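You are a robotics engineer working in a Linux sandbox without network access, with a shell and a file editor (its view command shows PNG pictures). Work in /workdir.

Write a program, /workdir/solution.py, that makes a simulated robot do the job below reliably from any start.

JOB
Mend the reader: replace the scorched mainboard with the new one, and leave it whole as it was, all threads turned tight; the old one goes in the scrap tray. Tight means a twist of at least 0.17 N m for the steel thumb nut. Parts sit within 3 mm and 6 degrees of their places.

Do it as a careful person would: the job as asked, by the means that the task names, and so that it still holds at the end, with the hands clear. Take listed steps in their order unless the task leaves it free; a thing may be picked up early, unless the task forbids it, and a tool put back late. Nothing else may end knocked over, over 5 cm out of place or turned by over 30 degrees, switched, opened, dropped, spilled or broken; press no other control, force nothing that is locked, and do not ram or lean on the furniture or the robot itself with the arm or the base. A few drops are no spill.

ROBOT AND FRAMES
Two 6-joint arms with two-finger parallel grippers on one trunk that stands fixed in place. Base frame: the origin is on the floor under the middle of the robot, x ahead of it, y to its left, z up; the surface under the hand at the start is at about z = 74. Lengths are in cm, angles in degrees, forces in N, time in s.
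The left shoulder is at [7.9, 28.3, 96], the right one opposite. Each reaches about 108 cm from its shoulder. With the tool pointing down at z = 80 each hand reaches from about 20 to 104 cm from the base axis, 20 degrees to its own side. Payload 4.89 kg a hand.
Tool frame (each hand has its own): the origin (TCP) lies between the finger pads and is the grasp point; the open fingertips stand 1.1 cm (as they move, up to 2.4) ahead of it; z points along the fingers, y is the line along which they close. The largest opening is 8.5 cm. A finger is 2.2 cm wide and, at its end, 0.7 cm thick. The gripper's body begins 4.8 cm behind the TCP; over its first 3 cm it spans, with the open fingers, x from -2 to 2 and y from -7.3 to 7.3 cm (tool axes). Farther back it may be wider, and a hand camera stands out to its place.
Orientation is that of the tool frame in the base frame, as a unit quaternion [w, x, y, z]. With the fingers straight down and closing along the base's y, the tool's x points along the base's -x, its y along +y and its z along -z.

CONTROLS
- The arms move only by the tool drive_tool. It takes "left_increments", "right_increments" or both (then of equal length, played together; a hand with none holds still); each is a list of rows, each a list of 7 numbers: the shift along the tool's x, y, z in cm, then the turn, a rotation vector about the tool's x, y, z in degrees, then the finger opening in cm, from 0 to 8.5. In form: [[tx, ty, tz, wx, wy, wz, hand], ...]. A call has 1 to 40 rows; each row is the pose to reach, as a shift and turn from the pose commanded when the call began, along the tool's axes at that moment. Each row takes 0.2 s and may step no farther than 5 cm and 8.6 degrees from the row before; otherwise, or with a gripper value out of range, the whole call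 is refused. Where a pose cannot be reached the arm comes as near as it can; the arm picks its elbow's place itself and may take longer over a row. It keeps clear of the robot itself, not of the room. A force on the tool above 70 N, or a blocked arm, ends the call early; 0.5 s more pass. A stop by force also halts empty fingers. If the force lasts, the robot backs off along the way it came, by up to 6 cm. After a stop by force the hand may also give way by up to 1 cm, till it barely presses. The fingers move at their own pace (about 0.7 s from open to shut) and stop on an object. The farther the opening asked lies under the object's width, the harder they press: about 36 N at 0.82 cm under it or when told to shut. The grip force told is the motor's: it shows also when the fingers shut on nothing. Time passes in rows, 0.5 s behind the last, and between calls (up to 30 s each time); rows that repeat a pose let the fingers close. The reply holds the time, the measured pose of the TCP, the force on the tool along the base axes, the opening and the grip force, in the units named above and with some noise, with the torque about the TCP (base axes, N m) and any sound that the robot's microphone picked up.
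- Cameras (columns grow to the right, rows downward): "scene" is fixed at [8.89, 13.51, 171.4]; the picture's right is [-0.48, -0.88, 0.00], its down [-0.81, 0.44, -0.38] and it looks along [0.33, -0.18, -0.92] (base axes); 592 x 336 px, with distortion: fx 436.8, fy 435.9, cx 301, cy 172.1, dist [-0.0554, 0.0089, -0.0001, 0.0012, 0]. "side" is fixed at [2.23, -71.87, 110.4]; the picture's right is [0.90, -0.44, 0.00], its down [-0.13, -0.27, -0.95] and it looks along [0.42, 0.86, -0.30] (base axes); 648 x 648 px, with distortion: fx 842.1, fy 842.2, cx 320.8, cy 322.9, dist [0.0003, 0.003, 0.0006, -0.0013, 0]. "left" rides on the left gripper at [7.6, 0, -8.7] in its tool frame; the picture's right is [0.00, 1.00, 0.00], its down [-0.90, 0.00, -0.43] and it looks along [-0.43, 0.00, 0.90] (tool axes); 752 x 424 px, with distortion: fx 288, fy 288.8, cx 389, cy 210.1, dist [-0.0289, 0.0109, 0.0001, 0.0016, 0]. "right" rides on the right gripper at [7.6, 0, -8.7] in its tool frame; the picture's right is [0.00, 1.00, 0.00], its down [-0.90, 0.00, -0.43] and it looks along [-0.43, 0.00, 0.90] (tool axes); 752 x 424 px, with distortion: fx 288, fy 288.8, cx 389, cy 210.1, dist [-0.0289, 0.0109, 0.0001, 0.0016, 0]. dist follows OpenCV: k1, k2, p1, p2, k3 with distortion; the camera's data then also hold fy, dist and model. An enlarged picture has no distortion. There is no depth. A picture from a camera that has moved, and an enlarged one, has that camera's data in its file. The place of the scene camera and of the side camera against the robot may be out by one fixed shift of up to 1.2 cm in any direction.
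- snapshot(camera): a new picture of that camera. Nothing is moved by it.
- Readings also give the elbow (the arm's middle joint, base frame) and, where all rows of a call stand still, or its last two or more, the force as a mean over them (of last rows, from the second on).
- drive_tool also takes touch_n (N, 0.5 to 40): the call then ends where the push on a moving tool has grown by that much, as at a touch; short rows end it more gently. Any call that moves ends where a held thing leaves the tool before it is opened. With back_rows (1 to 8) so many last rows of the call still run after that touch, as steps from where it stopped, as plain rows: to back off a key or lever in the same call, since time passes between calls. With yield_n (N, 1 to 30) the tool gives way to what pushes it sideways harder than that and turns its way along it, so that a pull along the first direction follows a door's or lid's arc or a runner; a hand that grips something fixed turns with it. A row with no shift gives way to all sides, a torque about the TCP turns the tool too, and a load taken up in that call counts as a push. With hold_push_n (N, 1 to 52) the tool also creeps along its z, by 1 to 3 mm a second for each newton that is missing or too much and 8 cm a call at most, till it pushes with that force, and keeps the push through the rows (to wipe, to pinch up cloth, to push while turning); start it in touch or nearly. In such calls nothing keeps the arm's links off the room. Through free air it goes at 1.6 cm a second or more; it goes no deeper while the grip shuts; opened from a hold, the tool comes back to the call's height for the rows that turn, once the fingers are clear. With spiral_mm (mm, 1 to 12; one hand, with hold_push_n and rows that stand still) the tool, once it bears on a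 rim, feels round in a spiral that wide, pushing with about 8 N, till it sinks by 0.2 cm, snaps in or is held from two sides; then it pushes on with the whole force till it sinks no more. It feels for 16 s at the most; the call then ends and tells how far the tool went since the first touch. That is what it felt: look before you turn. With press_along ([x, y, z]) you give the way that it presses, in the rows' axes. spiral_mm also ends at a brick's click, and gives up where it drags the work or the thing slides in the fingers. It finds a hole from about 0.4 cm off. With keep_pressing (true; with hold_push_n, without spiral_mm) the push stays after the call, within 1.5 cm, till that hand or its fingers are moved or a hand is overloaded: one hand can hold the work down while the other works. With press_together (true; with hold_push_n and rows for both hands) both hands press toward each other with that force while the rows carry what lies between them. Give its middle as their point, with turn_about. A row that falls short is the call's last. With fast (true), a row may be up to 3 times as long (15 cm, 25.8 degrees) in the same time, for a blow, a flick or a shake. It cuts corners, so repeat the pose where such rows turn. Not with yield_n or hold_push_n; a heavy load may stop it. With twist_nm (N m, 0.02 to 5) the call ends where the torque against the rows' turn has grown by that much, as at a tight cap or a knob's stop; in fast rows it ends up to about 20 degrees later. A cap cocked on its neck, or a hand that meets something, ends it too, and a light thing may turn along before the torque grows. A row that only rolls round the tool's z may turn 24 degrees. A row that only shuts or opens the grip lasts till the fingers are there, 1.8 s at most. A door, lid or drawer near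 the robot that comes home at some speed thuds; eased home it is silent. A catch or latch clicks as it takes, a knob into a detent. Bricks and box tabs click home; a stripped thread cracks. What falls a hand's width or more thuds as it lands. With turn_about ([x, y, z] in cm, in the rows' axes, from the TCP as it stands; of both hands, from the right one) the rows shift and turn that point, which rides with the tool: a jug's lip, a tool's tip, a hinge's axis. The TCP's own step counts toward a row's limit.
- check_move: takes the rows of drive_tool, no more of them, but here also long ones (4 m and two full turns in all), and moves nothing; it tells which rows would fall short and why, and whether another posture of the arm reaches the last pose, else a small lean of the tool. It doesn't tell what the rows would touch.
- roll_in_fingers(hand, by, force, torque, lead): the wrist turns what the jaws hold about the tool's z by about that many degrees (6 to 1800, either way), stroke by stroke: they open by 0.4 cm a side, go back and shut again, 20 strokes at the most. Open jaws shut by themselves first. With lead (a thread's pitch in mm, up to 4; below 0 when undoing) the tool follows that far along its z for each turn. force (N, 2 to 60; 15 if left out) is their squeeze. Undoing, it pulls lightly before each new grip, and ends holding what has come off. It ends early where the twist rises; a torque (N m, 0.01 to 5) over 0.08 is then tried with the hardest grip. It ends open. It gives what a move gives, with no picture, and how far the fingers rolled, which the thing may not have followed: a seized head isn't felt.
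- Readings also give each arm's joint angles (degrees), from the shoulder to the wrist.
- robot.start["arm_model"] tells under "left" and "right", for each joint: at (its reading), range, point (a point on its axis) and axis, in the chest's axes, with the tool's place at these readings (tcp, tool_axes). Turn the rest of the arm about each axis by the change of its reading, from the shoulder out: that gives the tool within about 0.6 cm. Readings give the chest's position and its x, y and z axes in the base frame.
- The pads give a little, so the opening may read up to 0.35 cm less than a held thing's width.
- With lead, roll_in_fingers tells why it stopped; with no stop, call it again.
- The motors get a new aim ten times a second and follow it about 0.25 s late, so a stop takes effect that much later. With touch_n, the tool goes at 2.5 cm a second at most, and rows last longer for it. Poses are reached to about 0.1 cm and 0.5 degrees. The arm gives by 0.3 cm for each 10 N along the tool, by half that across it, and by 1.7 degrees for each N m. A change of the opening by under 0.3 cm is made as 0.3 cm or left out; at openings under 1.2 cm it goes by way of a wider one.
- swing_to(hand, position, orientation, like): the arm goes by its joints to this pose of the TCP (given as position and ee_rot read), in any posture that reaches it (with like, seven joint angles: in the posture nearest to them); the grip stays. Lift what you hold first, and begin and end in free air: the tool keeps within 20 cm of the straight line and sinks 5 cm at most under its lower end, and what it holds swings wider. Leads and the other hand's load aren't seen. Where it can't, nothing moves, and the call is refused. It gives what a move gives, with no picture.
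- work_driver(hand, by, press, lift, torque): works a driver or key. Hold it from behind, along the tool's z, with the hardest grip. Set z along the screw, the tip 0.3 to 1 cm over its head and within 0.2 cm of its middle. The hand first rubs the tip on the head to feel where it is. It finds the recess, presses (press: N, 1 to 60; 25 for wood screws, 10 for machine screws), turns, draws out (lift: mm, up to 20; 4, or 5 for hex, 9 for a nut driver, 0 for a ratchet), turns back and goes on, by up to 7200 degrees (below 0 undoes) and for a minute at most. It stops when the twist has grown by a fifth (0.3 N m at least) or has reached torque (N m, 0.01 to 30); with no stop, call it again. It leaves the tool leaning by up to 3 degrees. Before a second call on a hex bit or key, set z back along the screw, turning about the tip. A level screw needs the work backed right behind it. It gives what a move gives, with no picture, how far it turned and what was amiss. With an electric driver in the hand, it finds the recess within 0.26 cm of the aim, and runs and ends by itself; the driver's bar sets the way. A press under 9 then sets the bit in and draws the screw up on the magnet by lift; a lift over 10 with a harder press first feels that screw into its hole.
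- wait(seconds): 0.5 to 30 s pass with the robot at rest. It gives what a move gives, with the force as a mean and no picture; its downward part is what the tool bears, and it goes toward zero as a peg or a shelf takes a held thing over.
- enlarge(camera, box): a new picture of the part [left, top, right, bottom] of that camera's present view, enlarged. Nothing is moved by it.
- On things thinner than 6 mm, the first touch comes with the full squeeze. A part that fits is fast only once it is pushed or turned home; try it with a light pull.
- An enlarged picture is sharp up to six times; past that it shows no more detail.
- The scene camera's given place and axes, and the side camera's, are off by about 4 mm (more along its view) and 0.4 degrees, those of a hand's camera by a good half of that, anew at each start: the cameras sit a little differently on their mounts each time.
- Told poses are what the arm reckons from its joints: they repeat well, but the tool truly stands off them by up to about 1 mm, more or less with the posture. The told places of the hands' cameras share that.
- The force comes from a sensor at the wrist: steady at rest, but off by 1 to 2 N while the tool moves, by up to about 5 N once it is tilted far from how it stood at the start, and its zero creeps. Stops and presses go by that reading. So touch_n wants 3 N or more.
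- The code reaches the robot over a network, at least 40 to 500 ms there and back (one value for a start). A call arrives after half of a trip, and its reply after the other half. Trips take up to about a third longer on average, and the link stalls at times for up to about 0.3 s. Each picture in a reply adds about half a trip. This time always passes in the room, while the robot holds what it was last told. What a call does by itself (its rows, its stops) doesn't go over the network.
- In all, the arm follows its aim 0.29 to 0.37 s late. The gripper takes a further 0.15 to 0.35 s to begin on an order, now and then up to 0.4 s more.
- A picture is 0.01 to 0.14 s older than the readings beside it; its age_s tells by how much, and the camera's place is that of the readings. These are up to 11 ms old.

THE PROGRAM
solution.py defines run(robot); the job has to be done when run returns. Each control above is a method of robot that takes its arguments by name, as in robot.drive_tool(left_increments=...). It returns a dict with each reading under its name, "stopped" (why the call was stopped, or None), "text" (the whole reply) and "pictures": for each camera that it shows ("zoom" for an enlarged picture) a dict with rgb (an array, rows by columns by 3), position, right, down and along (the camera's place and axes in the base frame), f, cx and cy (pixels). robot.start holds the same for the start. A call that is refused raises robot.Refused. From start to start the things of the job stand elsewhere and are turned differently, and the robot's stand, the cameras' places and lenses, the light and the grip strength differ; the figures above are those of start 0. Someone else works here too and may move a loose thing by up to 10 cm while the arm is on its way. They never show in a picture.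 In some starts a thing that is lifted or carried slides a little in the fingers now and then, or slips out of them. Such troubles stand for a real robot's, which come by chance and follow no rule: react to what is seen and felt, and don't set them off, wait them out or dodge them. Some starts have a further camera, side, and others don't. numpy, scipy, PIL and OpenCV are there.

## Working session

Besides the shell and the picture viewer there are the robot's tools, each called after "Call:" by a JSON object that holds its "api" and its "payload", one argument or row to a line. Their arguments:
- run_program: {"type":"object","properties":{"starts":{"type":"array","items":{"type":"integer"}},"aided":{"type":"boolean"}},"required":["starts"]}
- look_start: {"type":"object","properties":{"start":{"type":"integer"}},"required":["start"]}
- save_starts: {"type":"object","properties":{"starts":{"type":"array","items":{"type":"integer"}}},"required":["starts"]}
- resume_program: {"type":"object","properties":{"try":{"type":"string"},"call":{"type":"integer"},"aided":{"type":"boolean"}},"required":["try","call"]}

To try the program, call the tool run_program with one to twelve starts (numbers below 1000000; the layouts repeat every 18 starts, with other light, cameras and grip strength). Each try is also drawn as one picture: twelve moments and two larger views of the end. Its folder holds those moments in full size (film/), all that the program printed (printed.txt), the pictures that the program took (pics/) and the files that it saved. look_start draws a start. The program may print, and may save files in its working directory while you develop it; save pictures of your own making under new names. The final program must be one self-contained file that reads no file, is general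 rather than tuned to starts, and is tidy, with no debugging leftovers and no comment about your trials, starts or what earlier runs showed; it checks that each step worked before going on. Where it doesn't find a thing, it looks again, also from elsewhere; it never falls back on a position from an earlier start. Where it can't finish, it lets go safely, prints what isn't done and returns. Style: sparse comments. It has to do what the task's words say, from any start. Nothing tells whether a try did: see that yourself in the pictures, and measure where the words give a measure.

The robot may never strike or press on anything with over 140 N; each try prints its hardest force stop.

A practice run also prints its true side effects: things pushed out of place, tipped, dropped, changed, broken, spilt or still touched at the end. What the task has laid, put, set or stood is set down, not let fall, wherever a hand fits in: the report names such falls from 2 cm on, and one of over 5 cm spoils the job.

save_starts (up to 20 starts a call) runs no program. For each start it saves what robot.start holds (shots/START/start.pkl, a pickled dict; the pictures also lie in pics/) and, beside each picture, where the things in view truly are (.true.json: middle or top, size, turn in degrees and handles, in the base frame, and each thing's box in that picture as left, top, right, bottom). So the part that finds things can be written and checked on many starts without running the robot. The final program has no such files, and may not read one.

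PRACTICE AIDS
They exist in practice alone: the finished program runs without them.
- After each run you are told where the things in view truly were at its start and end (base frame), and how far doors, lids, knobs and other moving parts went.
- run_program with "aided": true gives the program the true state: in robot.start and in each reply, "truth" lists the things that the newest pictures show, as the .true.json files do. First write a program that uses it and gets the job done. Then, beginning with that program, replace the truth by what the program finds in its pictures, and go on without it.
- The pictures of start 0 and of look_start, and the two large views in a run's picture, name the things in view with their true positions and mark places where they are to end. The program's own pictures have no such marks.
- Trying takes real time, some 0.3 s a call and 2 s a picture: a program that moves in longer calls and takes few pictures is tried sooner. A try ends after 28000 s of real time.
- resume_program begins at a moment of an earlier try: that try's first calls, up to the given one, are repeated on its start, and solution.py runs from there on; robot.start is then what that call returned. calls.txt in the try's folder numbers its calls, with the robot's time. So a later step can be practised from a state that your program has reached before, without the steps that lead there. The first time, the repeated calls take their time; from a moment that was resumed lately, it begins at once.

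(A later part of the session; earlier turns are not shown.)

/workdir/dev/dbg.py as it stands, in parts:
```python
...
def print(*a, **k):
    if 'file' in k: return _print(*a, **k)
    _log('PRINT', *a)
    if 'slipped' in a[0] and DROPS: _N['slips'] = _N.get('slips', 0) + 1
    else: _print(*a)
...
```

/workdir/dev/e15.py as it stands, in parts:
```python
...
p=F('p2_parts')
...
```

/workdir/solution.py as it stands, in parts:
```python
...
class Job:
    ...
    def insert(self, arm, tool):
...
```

View /workdir/runs/037_start540012/film.png

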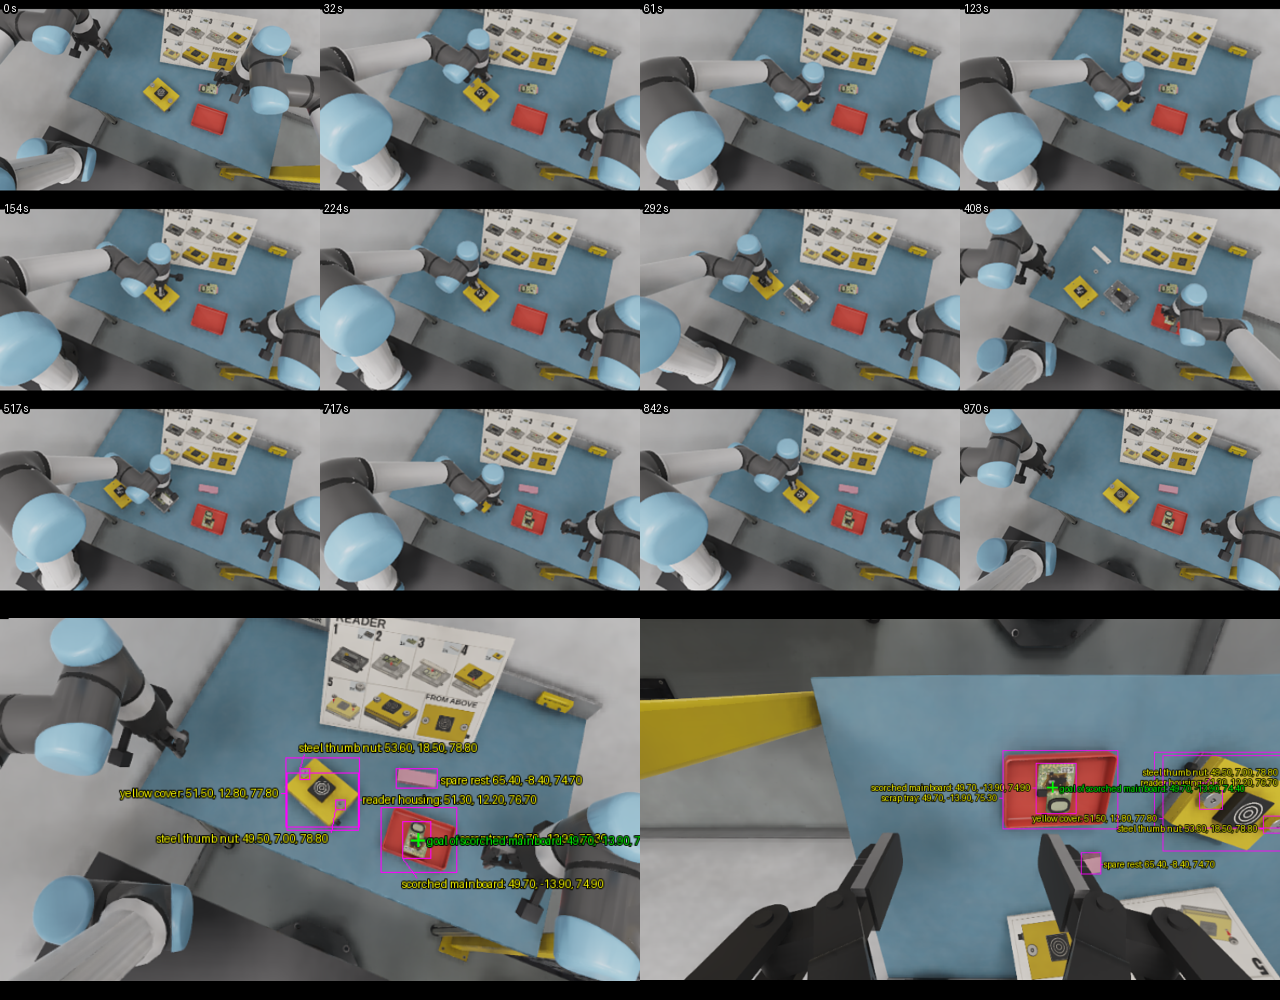

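View /workdir/runs/037_start540018/film.png

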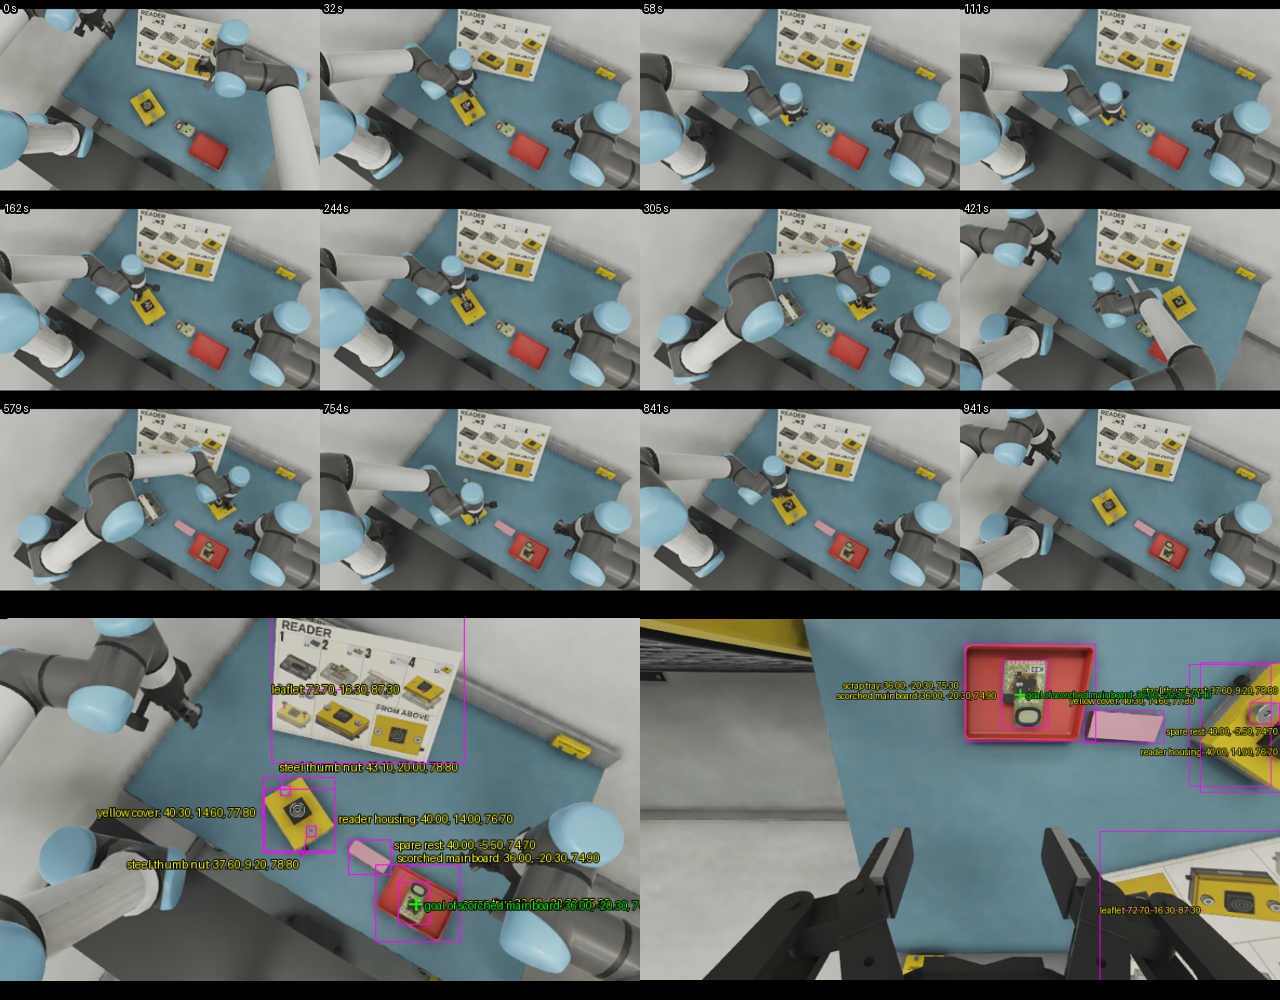

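```bash
cd /workdir && cmp solution.py runs/037_start540023/solution.py && echo same-as-run
```

```text
same-as-run
```

Call:
{"api": "run_program", "payload": {
  "starts": [540024,540025,540026,540027,540028,540029,540030,540031,540032,540033,540034,540035]
}}

```text
start 540024: the program ran to its end; ended at 801 s after 350 calls; force stops 0; side effects: none; picture: runs/038_start540024/film.png
truly, at the start (base frame, cm): reader housing middle [63.8, 20.0, 76.7], turned -117.0 degrees; mainboard middle [69.0, -23.6, 75.9], turned -9.0 degrees; yellow cover middle [64.1, 20.6, 77.8], turned -117.0 degrees; steel thumb nut middle [66.8, 26.0, 78.8], turned -117.0 degrees; steel thumb nut middle [61.3, 15.1, 78.8], turned -117.0 degrees; scrap tray top [69.1, -2.6, 74.4], turned -21.0 degrees; scrap tray middle [69.1, -2.6, 75.3], turned -21.0 degrees; spare rest middle [69.0, -23.6, 74.7], turned -99.0 degrees
truly, at the end (base frame, cm): reader housing middle [64.3, 20.3, 76.7], turned -117.0 degrees; mainboard middle [64.6, 20.8, 76.1], turned -27.0 degrees; white clamp bar middle [64.6, 20.9, 77.1], turned -117.0 degrees; yellow cover middle [64.7, 20.9, 77.8], turned -118.0 degrees; steel thumb nut middle [67.4, 26.3, 78.8], turned -49.0 degrees; steel thumb nut middle [61.8, 15.5, 78.8], turned -54.0 degrees; scorched mainboard middle [69.2, -2.7, 74.9], turned -21.0 degrees; scrap tray top [69.1, -2.6, 74.4], turned -21.0 degrees; spare rest middle [69.0, -23.6, 74.7], turned -99.0 degrees; spray bottle trigger middle [29.2, -64.6, 102.5], turned to -0.0 degrees (shut 0.0, open 20.0)
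truly, parts that move: spray bottle trigger turns from 0 (shut) to 20 (open) degrees: -0 at the start, -0 to -0 on the way, -0 at the end
The reader is mended: new board in, both nuts tight, the old board in the scrap tray.

start 540025: the program ran to its end; ended at 854 s after 375 calls; force stops 0; side effects: none; picture: runs/038_start540025/film.png
truly, at the start (base frame, cm): reader housing middle [67.0, 9.0, 76.7], turned -119.0 degrees; mainboard middle [69.5, -22.5, 75.9], turned -15.0 degrees; yellow cover middle [67.3, 9.5, 77.8], turned -119.0 degrees; steel thumb nut middle [70.2, 14.9, 78.8], turned -119.0 degrees; steel thumb nut middle [64.4, 4.2, 78.8], turned -119.0 degrees; scrap tray top [56.0, -20.3, 74.4], turned -90.0 degrees; scrap tray middle [56.0, -20.3, 75.3], turned -90.0 degrees; spare rest middle [69.5, -22.5, 74.7], turned -105.0 degrees; leaflet middle [89.8, 5.4, 87.3], turned -92.0 degrees
truly, at the end (base frame, cm): reader housing middle [67.7, 8.6, 76.7], turned -118.0 degrees; mainboard middle [68.1, 9.2, 76.1], turned -28.0 degrees; yellow cover middle [68.0, 9.1, 77.8], turned -119.0 degrees; steel thumb nut middle [70.9, 14.5, 78.8], turned -21.0 degrees; steel thumb nut middle [65.1, 3.8, 78.8], turned -56.0 degrees; scorched mainboard middle [56.1, -20.4, 74.9], turned -90.0 degrees; scrap tray top [56.0, -20.3, 74.4], turned -90.0 degrees; scrap tray middle [56.0, -20.3, 75.3], turned -90.0 degrees; spare rest middle [69.5, -22.5, 74.7], turned -105.0 degrees
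Trying again: the first thumb nut is no longer where it was.
The reader is mended: new board in, both nuts tight, the old board in the scrap tray.

start 540026: the program ran to its end; ended at 1218 s after 473 calls; force stops 0; side effects: none; picture: runs/038_start540026/film.png
truly, at the start (base frame, cm): reader housing middle [67.0, 12.6, 76.7], turned -80.0 degrees; mainboard middle [68.4, -9.4, 75.9], turned 11.0 degrees; yellow cover middle [66.9, 13.2, 77.8], turned -80.0 degrees; steel thumb nut middle [65.8, 19.2, 78.8], turned -80.0 degrees; steel thumb nut middle [68.0, 7.2, 78.8], turned -80.0 degrees; scrap tray top [56.0, -20.3, 74.4], turned -90.0 degrees; scrap tray middle [56.0, -20.3, 75.3], turned -90.0 degrees; spare rest middle [68.4, -9.4, 74.7], turned -79.0 degrees
truly, at the end (base frame, cm): reader housing middle [67.3, 12.7, 76.7], turned -78.0 degrees; mainboard middle [67.2, 13.3, 76.1], turned 11.0 degrees; white clamp bar middle [67.2, 13.4, 77.1], turned -78.0 degrees; yellow cover middle [67.1, 13.3, 77.8], turned -78.0 degrees; steel thumb nut middle [65.9, 19.3, 78.8], turned 160.0 degrees; steel thumb nut middle [68.4, 7.4, 78.8], turned 8.0 degrees; scorched mainboard middle [56.1, -20.4, 74.9], turned 90.0 degrees; scrap tray top [56.0, -20.4, 74.4], turned -90.0 degrees; scrap tray middle [56.0, -20.4, 75.3], turned -90.0 degrees; spare rest middle [68.4, -9.4, 74.7], turned -79.0 degrees
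Trying again: the second thumb nut slipped from the fingers.
Trying again: the second thumb nut slipped from the fingers.
The reader is mended: new board in, both nuts tight, the old board in the scrap tray.

start 540027: the program ran to its end; ended at 796 s after 344 calls; force stops 0; side effects: none; picture: runs/038_start540027/film.png
truly, at the start (base frame, cm): reader housing middle [60.9, 12.8, 76.7], turned -102.0 degrees; mainboard middle [84.5, -14.4, 75.9], turned 28.0 degrees; yellow cover middle [61.0, 13.5, 77.8], turned -102.0 degrees; steel thumb nut middle [62.3, 19.4, 78.8], turned -102.0 degrees; steel thumb nut middle [59.8, 7.5, 78.8], turned -102.0 degrees; scrap tray top [56.0, -20.3, 74.4], turned -90.0 degrees; scrap tray middle [56.0, -20.3, 75.3], turned -90.0 degrees; spare rest middle [84.5, -14.4, 74.7], turned -62.0 degrees; leaflet middle [85.0, 15.0, 87.3], turned -77.0 degrees
truly, at the end (base frame, cm): reader housing middle [60.8, 12.5, 76.7], turned -102.0 degrees; mainboard middle [61.0, 13.2, 76.1], turned -12.0 degrees; white clamp bar middle [61.0, 13.1, 77.1], turned -102.0 degrees; yellow cover middle [60.9, 13.1, 77.8], turned -102.0 degrees; steel thumb nut middle [62.3, 19.1, 78.8], turned -37.0 degrees; steel thumb nut middle [59.7, 7.2, 78.8], turned -14.0 degrees; scorched mainboard middle [55.9, -20.3, 74.9], turned -90.0 degrees; scrap tray top [56.0, -20.3, 74.4], turned -90.0 degrees; scrap tray middle [56.0, -20.3, 75.3], turned -90.0 degrees; spray bottle trigger middle [24.2, -64.6, 102.5], turned to -0.0 degrees (shut 0.0, open 20.0)
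truly, parts that move: spray bottle trigger turns from 0 (shut) to 20 (open) degrees: -0 at the start, -0 to -0 on the way, -0 at the end
The reader is mended: new board in, both nuts tight, the old board in the scrap tray.

start 540028: the program ran to its end; ended at 931 s after 364 calls; force stops 0; side effects: none; picture: runs/038_start540028/film.png
truly, at the start (base frame, cm): reader housing middle [65.8, 14.2, 76.7], turned -99.0 degrees; mainboard middle [73.3, -11.6, 75.9], turned -17.0 degrees; yellow cover middle [65.9, 14.9, 77.8], turned -99.0 degrees; steel thumb nut middle [66.8, 20.9, 78.8], turned -99.0 degrees; steel thumb nut middle [65.0, 8.8, 78.8], turned -99.0 degrees; scrap tray top [56.0, -20.3, 74.4], turned -90.0 degrees; scrap tray middle [56.0, -20.3, 75.3], turned -90.0 degrees; spare rest middle [73.3, -11.6, 74.7], turned -107.0 degrees; leaflet middle [92.2, 14.7, 87.3], turned -80.0 degrees
truly, at the end (base frame, cm): reader housing middle [66.0, 13.3, 76.7], turned -99.0 degrees; mainboard middle [66.1, 14.0, 76.1], turned -9.0 degrees; yellow cover middle [66.1, 14.0, 77.8], turned -100.0 degrees; steel thumb nut middle [67.1, 20.0, 78.8], turned -17.0 degrees; steel thumb nut middle [65.1, 7.9, 78.8], turned -41.0 degrees; scorched mainboard middle [56.1, -20.4, 74.9], turned -90.0 degrees; scrap tray top [56.0, -20.3, 74.4], turned -90.0 degrees; scrap tray middle [56.0, -20.3, 75.3], turned -90.0 degrees; spare rest middle [73.3, -11.6, 74.7], turned -107.0 degrees
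Trying again: the second thumb nut is no longer where it was.
The reader is mended: new board in, both nuts tight, the old board in the scrap tray.

start 540029: the program ran to its end; ended at 814 s after 361 calls; force stops 0; side effects: none; picture: runs/038_start540029/film.png
truly, at the start (base frame, cm): reader housing middle [77.8, 0.9, 76.7], turned -123.0 degrees; mainboard middle [98.6, -20.1, 75.9], turned -16.0 degrees; yellow cover middle [78.2, 1.5, 77.8], turned -123.0 degrees; steel thumb nut middle [81.4, 6.6, 78.8], turned -123.0 degrees; steel thumb nut middle [74.9, -3.7, 78.8], turned -123.0 degrees; scrap tray top [76.0, -20.3, 74.4], turned -90.0 degrees; scrap tray middle [76.0, -20.3, 75.3], turned -90.0 degrees
truly, at the end (base frame, cm): reader housing middle [77.2, 1.3, 76.7], turned -123.0 degrees; mainboard middle [77.5, 1.8, 76.1], turned -33.0 degrees; white clamp bar middle [77.5, 1.8, 77.1], turned -123.0 degrees; yellow cover middle [77.5, 1.9, 77.8], turned -123.0 degrees; steel thumb nut middle [80.8, 7.0, 78.8], turned -33.0 degrees; steel thumb nut middle [74.2, -3.2, 78.8], turned -23.0 degrees; scorched mainboard middle [76.0, -20.3, 74.9], turned -90.0 degrees; scrap tray top [76.0, -20.3, 74.4], turned -90.0 degrees; spray bottle middle [43.0, -68.0, 93.5], turned -110.0 degrees; scrap tray middle [76.0, -20.3, 75.3], turned -90.0 degrees
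The reader is mended: new board in, both nuts tight, the old board in the scrap tray.

start 540030: the program ran to its end; ended at 808 s after 344 calls; force stops 0; side effects: none; picture: runs/038_start540030/film.png
truly, at the start (base frame, cm): reader housing middle [52.0, 12.4, 76.7], turned -111.0 degrees; mainboard middle [65.4, -8.4, 75.9], turned 12.0 degrees; yellow cover middle [52.3, 13.0, 77.8], turned -111.0 degrees; steel thumb nut middle [54.4, 18.7, 78.8], turned -111.0 degrees; steel thumb nut middle [50.1, 7.3, 78.8], turned -111.0 degrees; scrap tray top [49.7, -13.9, 74.4], turned 92.0 degrees; scrap tray middle [49.7, -13.9, 75.3], turned 92.0 degrees; spare rest middle [65.4, -8.4, 74.7], turned -78.0 degrees; leaflet middle [84.5, 2.9, 87.3], turned -79.0 degrees
truly, at the end (base frame, cm): reader housing middle [52.3, 11.8, 76.7], turned -111.0 degrees; mainboard middle [52.6, 12.4, 76.1], turned -21.0 degrees; white clamp bar middle [52.5, 12.5, 77.1], turned -111.0 degrees; yellow cover middle [52.5, 12.5, 77.8], turned -111.0 degrees; steel thumb nut middle [54.7, 18.2, 78.8], turned -24.0 degrees; steel thumb nut middle [50.4, 6.8, 78.8], turned -28.0 degrees; scorched mainboard middle [49.7, -13.9, 74.9], turned -88.0 degrees; scrap tray top [49.7, -13.9, 74.4], turned 92.0 degrees; scrap tray middle [49.7, -13.9, 75.3], turned 92.0 degrees; spare rest middle [65.4, -8.4, 74.7], turned -78.0 degrees
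The reader is mended: new board in, both nuts tight, the old board in the scrap tray.

start 540031: the program ran to its end; ended at 827 s after 355 calls; force stops 0; side effects: none; picture: runs/038_start540031/film.png
truly, at the start (base frame, cm): reader housing middle [40.1, 15.2, 76.7], turned -95.0 degrees; mainboard middle [54.0, -9.4, 75.9], turned -24.0 degrees; yellow cover middle [40.1, 15.8, 77.8], turned -95.0 degrees; steel thumb nut middle [40.7, 21.9, 78.8], turned -95.0 degrees; steel thumb nut middle [39.6, 9.7, 78.8], turned -95.0 degrees; scrap tray top [38.6, -9.0, 74.4], turned 18.0 degrees; spare rest middle [54.0, -9.4, 74.7], turned -114.0 degrees; scrap tray middle [38.6, -9.0, 75.3], turned 18.0 degrees; leaflet middle [74.2, 7.0, 87.3], turned -80.0 degrees
truly, at the end (base frame, cm): reader housing middle [40.4, 15.2, 76.7], turned -95.0 degrees; mainboard middle [40.5, 15.8, 76.1], turned -5.0 degrees; yellow cover middle [40.5, 15.8, 77.8], turned -95.0 degrees; steel thumb nut middle [41.0, 21.9, 78.8], turned -1.0 degrees; steel thumb nut middle [40.0, 9.8, 78.8], turned -23.0 degrees; scorched mainboard middle [38.6, -9.1, 74.9], turned 18.0 degrees; scrap tray top [38.6, -9.0, 74.4], turned 18.0 degrees; scrap tray middle [38.6, -9.0, 75.3], turned 18.0 degrees; spare rest middle [54.0, -9.4, 74.7], turned -113.0 degrees
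The reader is mended: new board in, both nuts tight, the old board in the scrap tray.

start 540032: the program ran to its end; ended at 837 s after 342 calls; force stops 0; side effects: none; picture: runs/038_start540032/film.png
truly, at the start (base frame, cm): reader housing middle [62.9, 14.6, 76.7], turned -83.0 degrees; mainboard middle [68.1, -14.2, 75.9], turned 2.0 degrees; yellow cover middle [62.8, 15.3, 77.8], turned -83.0 degrees; steel thumb nut middle [62.1, 21.3, 78.8], turned -83.0 degrees; steel thumb nut middle [63.5, 9.2, 78.8], turned -83.0 degrees; scrap tray top [53.5, -9.0, 74.4], turned -40.0 degrees; spare rest middle [68.1, -14.2, 74.7], turned -88.0 degrees; scrap tray middle [53.5, -9.0, 75.3], turned -40.0 degrees; leaflet middle [84.6, -3.7, 87.3], turned -84.0 degrees
truly, at the end (base frame, cm): reader housing middle [62.5, 14.9, 76.7], turned -83.0 degrees; mainboard middle [62.4, 15.6, 76.1], turned 7.0 degrees; white clamp bar middle [62.4, 15.5, 77.1], turned -83.0 degrees; yellow cover middle [62.4, 15.5, 77.8], turned -83.0 degrees; steel thumb nut middle [61.6, 21.6, 78.8], turned -15.0 degrees; steel thumb nut middle [63.1, 9.5, 78.8], turned -2.0 degrees; scorched mainboard middle [53.4, -9.0, 74.9], turned -40.0 degrees; scrap tray top [53.5, -9.0, 74.4], turned -40.0 degrees; scrap tray middle [53.5, -9.0, 75.3], turned -40.0 degrees; spare rest middle [68.1, -14.2, 74.7], turned -88.0 degrees
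The reader is mended: new board in, both nuts tight, the old board in the scrap tray.

start 540033: the program ran to its end; ended at 916 s after 352 calls; force stops 0; side effects: none; picture: runs/038_start540033/film.png
truly, at the start (base frame, cm): reader housing middle [86.9, 0.3, 76.7], turned -95.0 degrees; mainboard middle [87.8, -19.6, 75.9], turned 10.0 degrees; yellow cover middle [86.9, 1.0, 77.8], turned -95.0 degrees; steel thumb nut middle [87.5, 7.1, 78.8], turned -95.0 degrees; steel thumb nut middle [86.3, -5.1, 78.8], turned -95.0 degrees; scrap tray top [76.0, -20.3, 74.4], turned -90.0 degrees; scrap tray middle [76.0, -20.3, 75.3], turned -90.0 degrees; spare rest middle [87.8, -19.6, 74.7], turned -80.0 degrees
truly, at the end (base frame, cm): reader housing middle [87.2, 0.5, 76.7], turned -94.0 degrees; mainboard middle [87.3, 1.2, 76.1], turned -4.0 degrees; white clamp bar middle [87.2, 1.2, 77.1], turned -94.0 degrees; yellow cover middle [87.2, 1.2, 77.8], turned -94.0 degrees; steel thumb nut middle [87.7, 7.3, 78.8], turned -31.0 degrees; steel thumb nut middle [86.8, -4.9, 78.8], turned 5.0 degrees; scorched mainboard middle [76.1, -20.4, 74.9], turned 90.0 degrees; scrap tray top [76.0, -20.3, 74.4], turned -90.0 degrees; spray bottle middle [43.0, -68.0, 93.5], turned -110.0 degrees; scrap tray middle [76.0, -20.3, 75.3], turned -90.0 degrees
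The reader is mended: new board in, both nuts tight, the old board in the scrap tray.

start 540034: the program ran to its end; ended at 873 s after 351 calls; force stops 0; side effects: none; picture: runs/038_start540034/film.png
truly, at the start (base frame, cm): reader housing middle [50.1, 10.9, 76.7], turned -83.0 degrees; mainboard middle [51.5, -9.6, 75.9], turned -22.0 degrees; yellow cover middle [50.0, 11.6, 77.8], turned -83.0 degrees; steel thumb nut middle [49.3, 17.6, 78.8], turned -83.0 degrees; steel thumb nut middle [50.7, 5.5, 78.8], turned -83.0 degrees; scrap tray top [34.5, -0.4, 74.4], turned -91.0 degrees; spare rest middle [51.5, -9.6, 74.7], turned -112.0 degrees; leaflet middle [70.5, 0.6, 87.3], turned -84.0 degrees; scrap tray middle [34.5, -0.4, 75.3], turned -91.0 degrees
truly, at the end (base frame, cm): reader housing middle [49.7, 11.3, 76.7], turned -83.0 degrees; mainboard middle [49.6, 11.9, 76.1], turned 7.0 degrees; white clamp bar middle [49.7, 11.9, 77.1], turned -83.0 degrees; yellow cover middle [49.6, 11.9, 77.8], turned -83.0 degrees; steel thumb nut middle [48.9, 18.0, 78.8], turned -20.0 degrees; steel thumb nut middle [50.3, 5.9, 78.8], turned -62.0 degrees; scorched mainboard middle [34.4, -0.4, 74.9], turned 90.0 degrees; scrap tray top [34.5, -0.4, 74.4], turned -91.0 degrees; spare rest middle [51.5, -9.6, 74.7], turned -112.0 degrees; scrap tray middle [34.5, -0.4, 75.3], turned -91.0 degrees; leaflet middle [70.5, 0.6, 87.3], turned -84.0 degrees
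The reader is mended: new board in, both nuts tight, the old board in the scrap tray.

start 540035: the program ran to its end; ended at 838 s after 346 calls; force stops 0; side effects: none; picture: runs/038_start540035/film.png
truly, at the start (base frame, cm): reader housing middle [70.8, 17.2, 76.7], turned -93.0 degrees; mainboard middle [77.3, -10.2, 75.9], turned -26.0 degrees; yellow cover middle [70.8, 17.8, 77.8], turned -93.0 degrees; steel thumb nut middle [71.2, 23.9, 78.8], turned -93.0 degrees; steel thumb nut middle [70.5, 11.7, 78.8], turned -93.0 degrees; scrap tray top [61.0, -20.3, 74.4], turned -90.0 degrees; scrap tray middle [61.0, -20.3, 75.3], turned -90.0 degrees; spare rest middle [77.3, -10.2, 74.7], turned -116.0 degrees; leaflet middle [93.9, -7.2, 87.3], turned -92.0 degrees
truly, at the end (base frame, cm): reader housing middle [70.5, 17.0, 76.7], turned -93.0 degrees; mainboard middle [70.6, 17.7, 76.1], turned -3.0 degrees; white clamp bar middle [70.5, 17.6, 77.1], turned -93.0 degrees; yellow cover middle [70.5, 17.6, 77.8], turned -93.0 degrees; steel thumb nut middle [70.9, 23.7, 78.8], turned 7.0 degrees; steel thumb nut middle [70.2, 11.5, 78.8], turned -27.0 degrees; scorched mainboard middle [61.0, -20.3, 74.9], turned 90.0 degrees; scrap tray top [61.0, -20.3, 74.4], turned -90.0 degrees; scrap tray middle [61.0, -20.3, 75.3], turned -90.0 degrees; spray bottle trigger middle [29.2, -64.6, 102.5], turned to -0.0 degrees (shut 0.0, open 20.0)
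truly, parts that move: spray bottle trigger turns from 0 (shut) to 20 (open) degrees: -0 at the start, -0 to -0 on the way, -0 at the end
The reader is mended: new board in, both nuts tight, the old board in the scrap tray.
```

```bash
cd /workdir && python - <<'E'
import glob,cv2,numpy as np,sys
sys.path.insert(0,'dev')
rows=[]
for r in ('037_start540012','038_start540025','038_start540028','038_start540031','038_start540026'):
    fs=sorted(glob.glob('runs/%s/pics/*_zoom.png'%r))
    best=None
    for f in fs[len(fs)//2:]:
        im=cv2.imread(f).astype(float); b,g,rr=np.moveaxis(im,-1,0)
        white=((im.min(-1)>150)&(np.ptp(im,axis=-1)<40)).mean(); green=((g>b+15)&(g>rr+3)&(g-b<70)&(g>80)).mean()
        if white>0.04 and green>0.015: best=f
    end=sorted(glob.glob('runs/%s/film/*.png'%r))[-1]
    print(r,best,end)
    rows.append(np.vstack([cv2.resize(cv2.imread(x),(380,214)) for x in (best or end,end)]))
cv2.imwrite('m.png',np.hstack(rows))
E
cmp solution.py runs/038_start540035/solution.py && echo same-as-run; grep -n "#" solution.py | grep -v "# ---" | cut -c1-150; sed -n 1,22p solution.py
```

```text
037_start540012 None runs/037_start540012/film/11_970s.png
038_start540025 runs/038_start540025/pics/209_zoom.png runs/038_start540025/film/11_854s.png
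038_start540028 None runs/038_start540028/film/11_931s.png
038_start540031 runs/038_start540031/pics/212_zoom.png runs/038_start540031/film/11_827s.png
038_start540026 runs/038_start540026/pics/333_zoom.png runs/038_start540026/film/11_1218s.png
same-as-run
533:NUT_RESTS = {0: 1.0, 44: 1.2, 90: 1.2, 180: 0.5}  # the tilts at which it can lie, and the height of its middle
620:# The leaflet leans on a stand; its origin is the middle of its foot, y points to the back.
763:GIVE = 0.038  # cm for each newton along the tool
1036:SLACK = 0.55  # how much higher than planned the fingers may take a part
1038:# pose: the one that the part is taken to have; a makeshift grasp only serves to lay the part down anew
"""Replace the scorched mainboard of the reader. Lengths in cm, angles in degrees."""
from collections import namedtuple
from functools import partial
from itertools import product

import cv2
import numpy as np
from scipy.ndimage import gaussian_filter1d, map_coordinates
from scipy.optimize import least_squares
from scipy.spatial.transform import Rotation

UP = np.array([0.0, 0.0, 1.0])
TABLE = 74.0


class Trouble(Exception):
    """Something went amiss, and the step is to be tried anew."""


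class Failure(Exception):
    """A step could not be done."""
```

View /workdir/m.png

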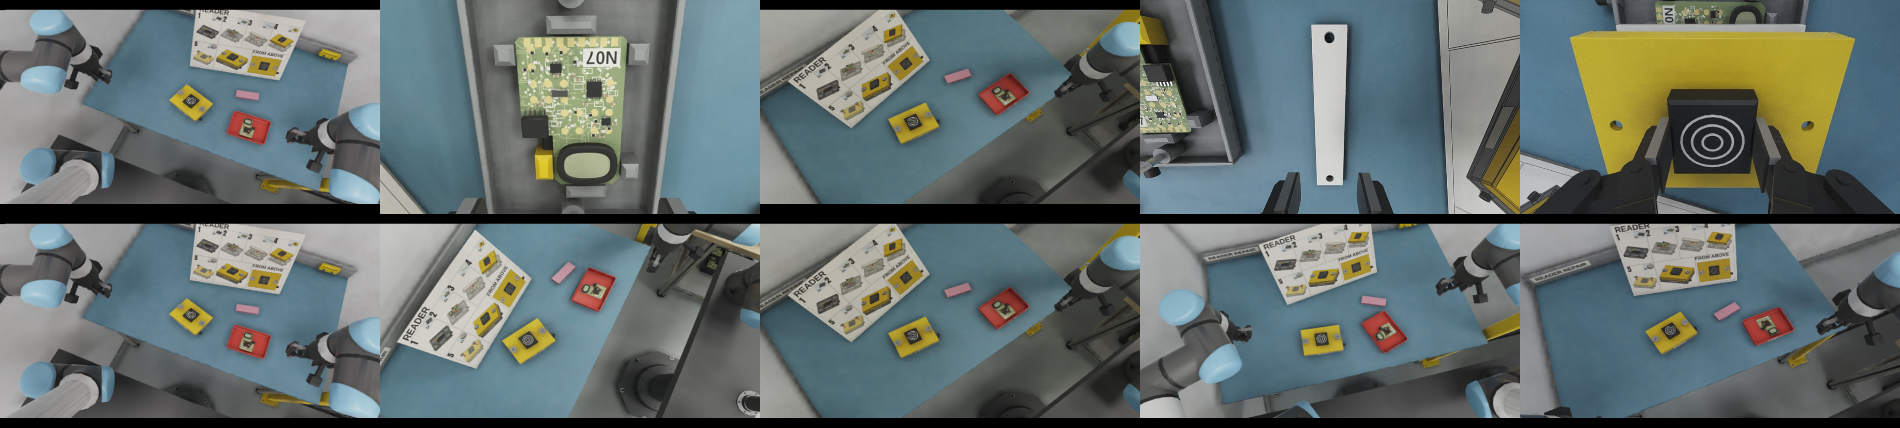

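```bash
cd /workdir && python - <<'E'
import glob,cv2,numpy as np
rows=[]
for r in ('037_start540012','038_start540025','038_start540028','038_start540031'):
    fs=sorted(glob.glob('runs/%s/pics/*_zoom.png'%r))
    def yellow(f):
        b,g,rr=np.moveaxis(cv2.imread(f).astype(float),-1,0); return ((g-b>60)&(rr-b>60)).mean()
    y=np.array([yellow(f) for f in fs])>0.1
    runs=[(i,j) for i in range(len(y)) for j in range(i+8,len(y)) if not y[i:j].any() and y[j]]
    j=max(runs,key=lambda p:p[1]-p[0])[1]
    rows.append(np.hstack([cv2.resize(cv2.imread(f),(380,214)) for f in fs[j-3:j+1]]))
cv2.imwrite('m.png',np.vstack(rows))
E
```

```text
(no output)
```

View /workdir/m.png

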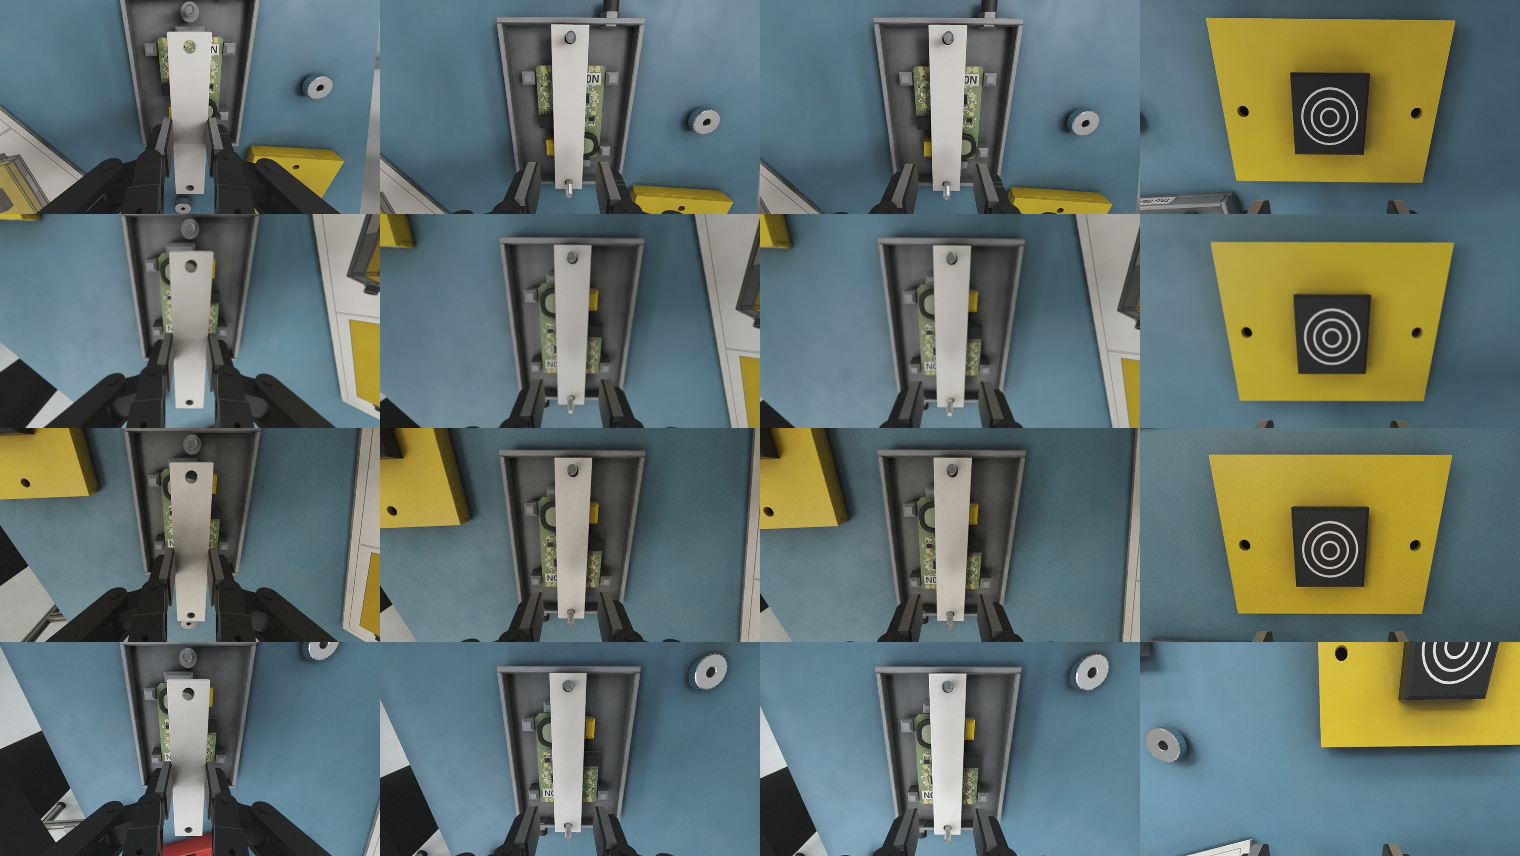

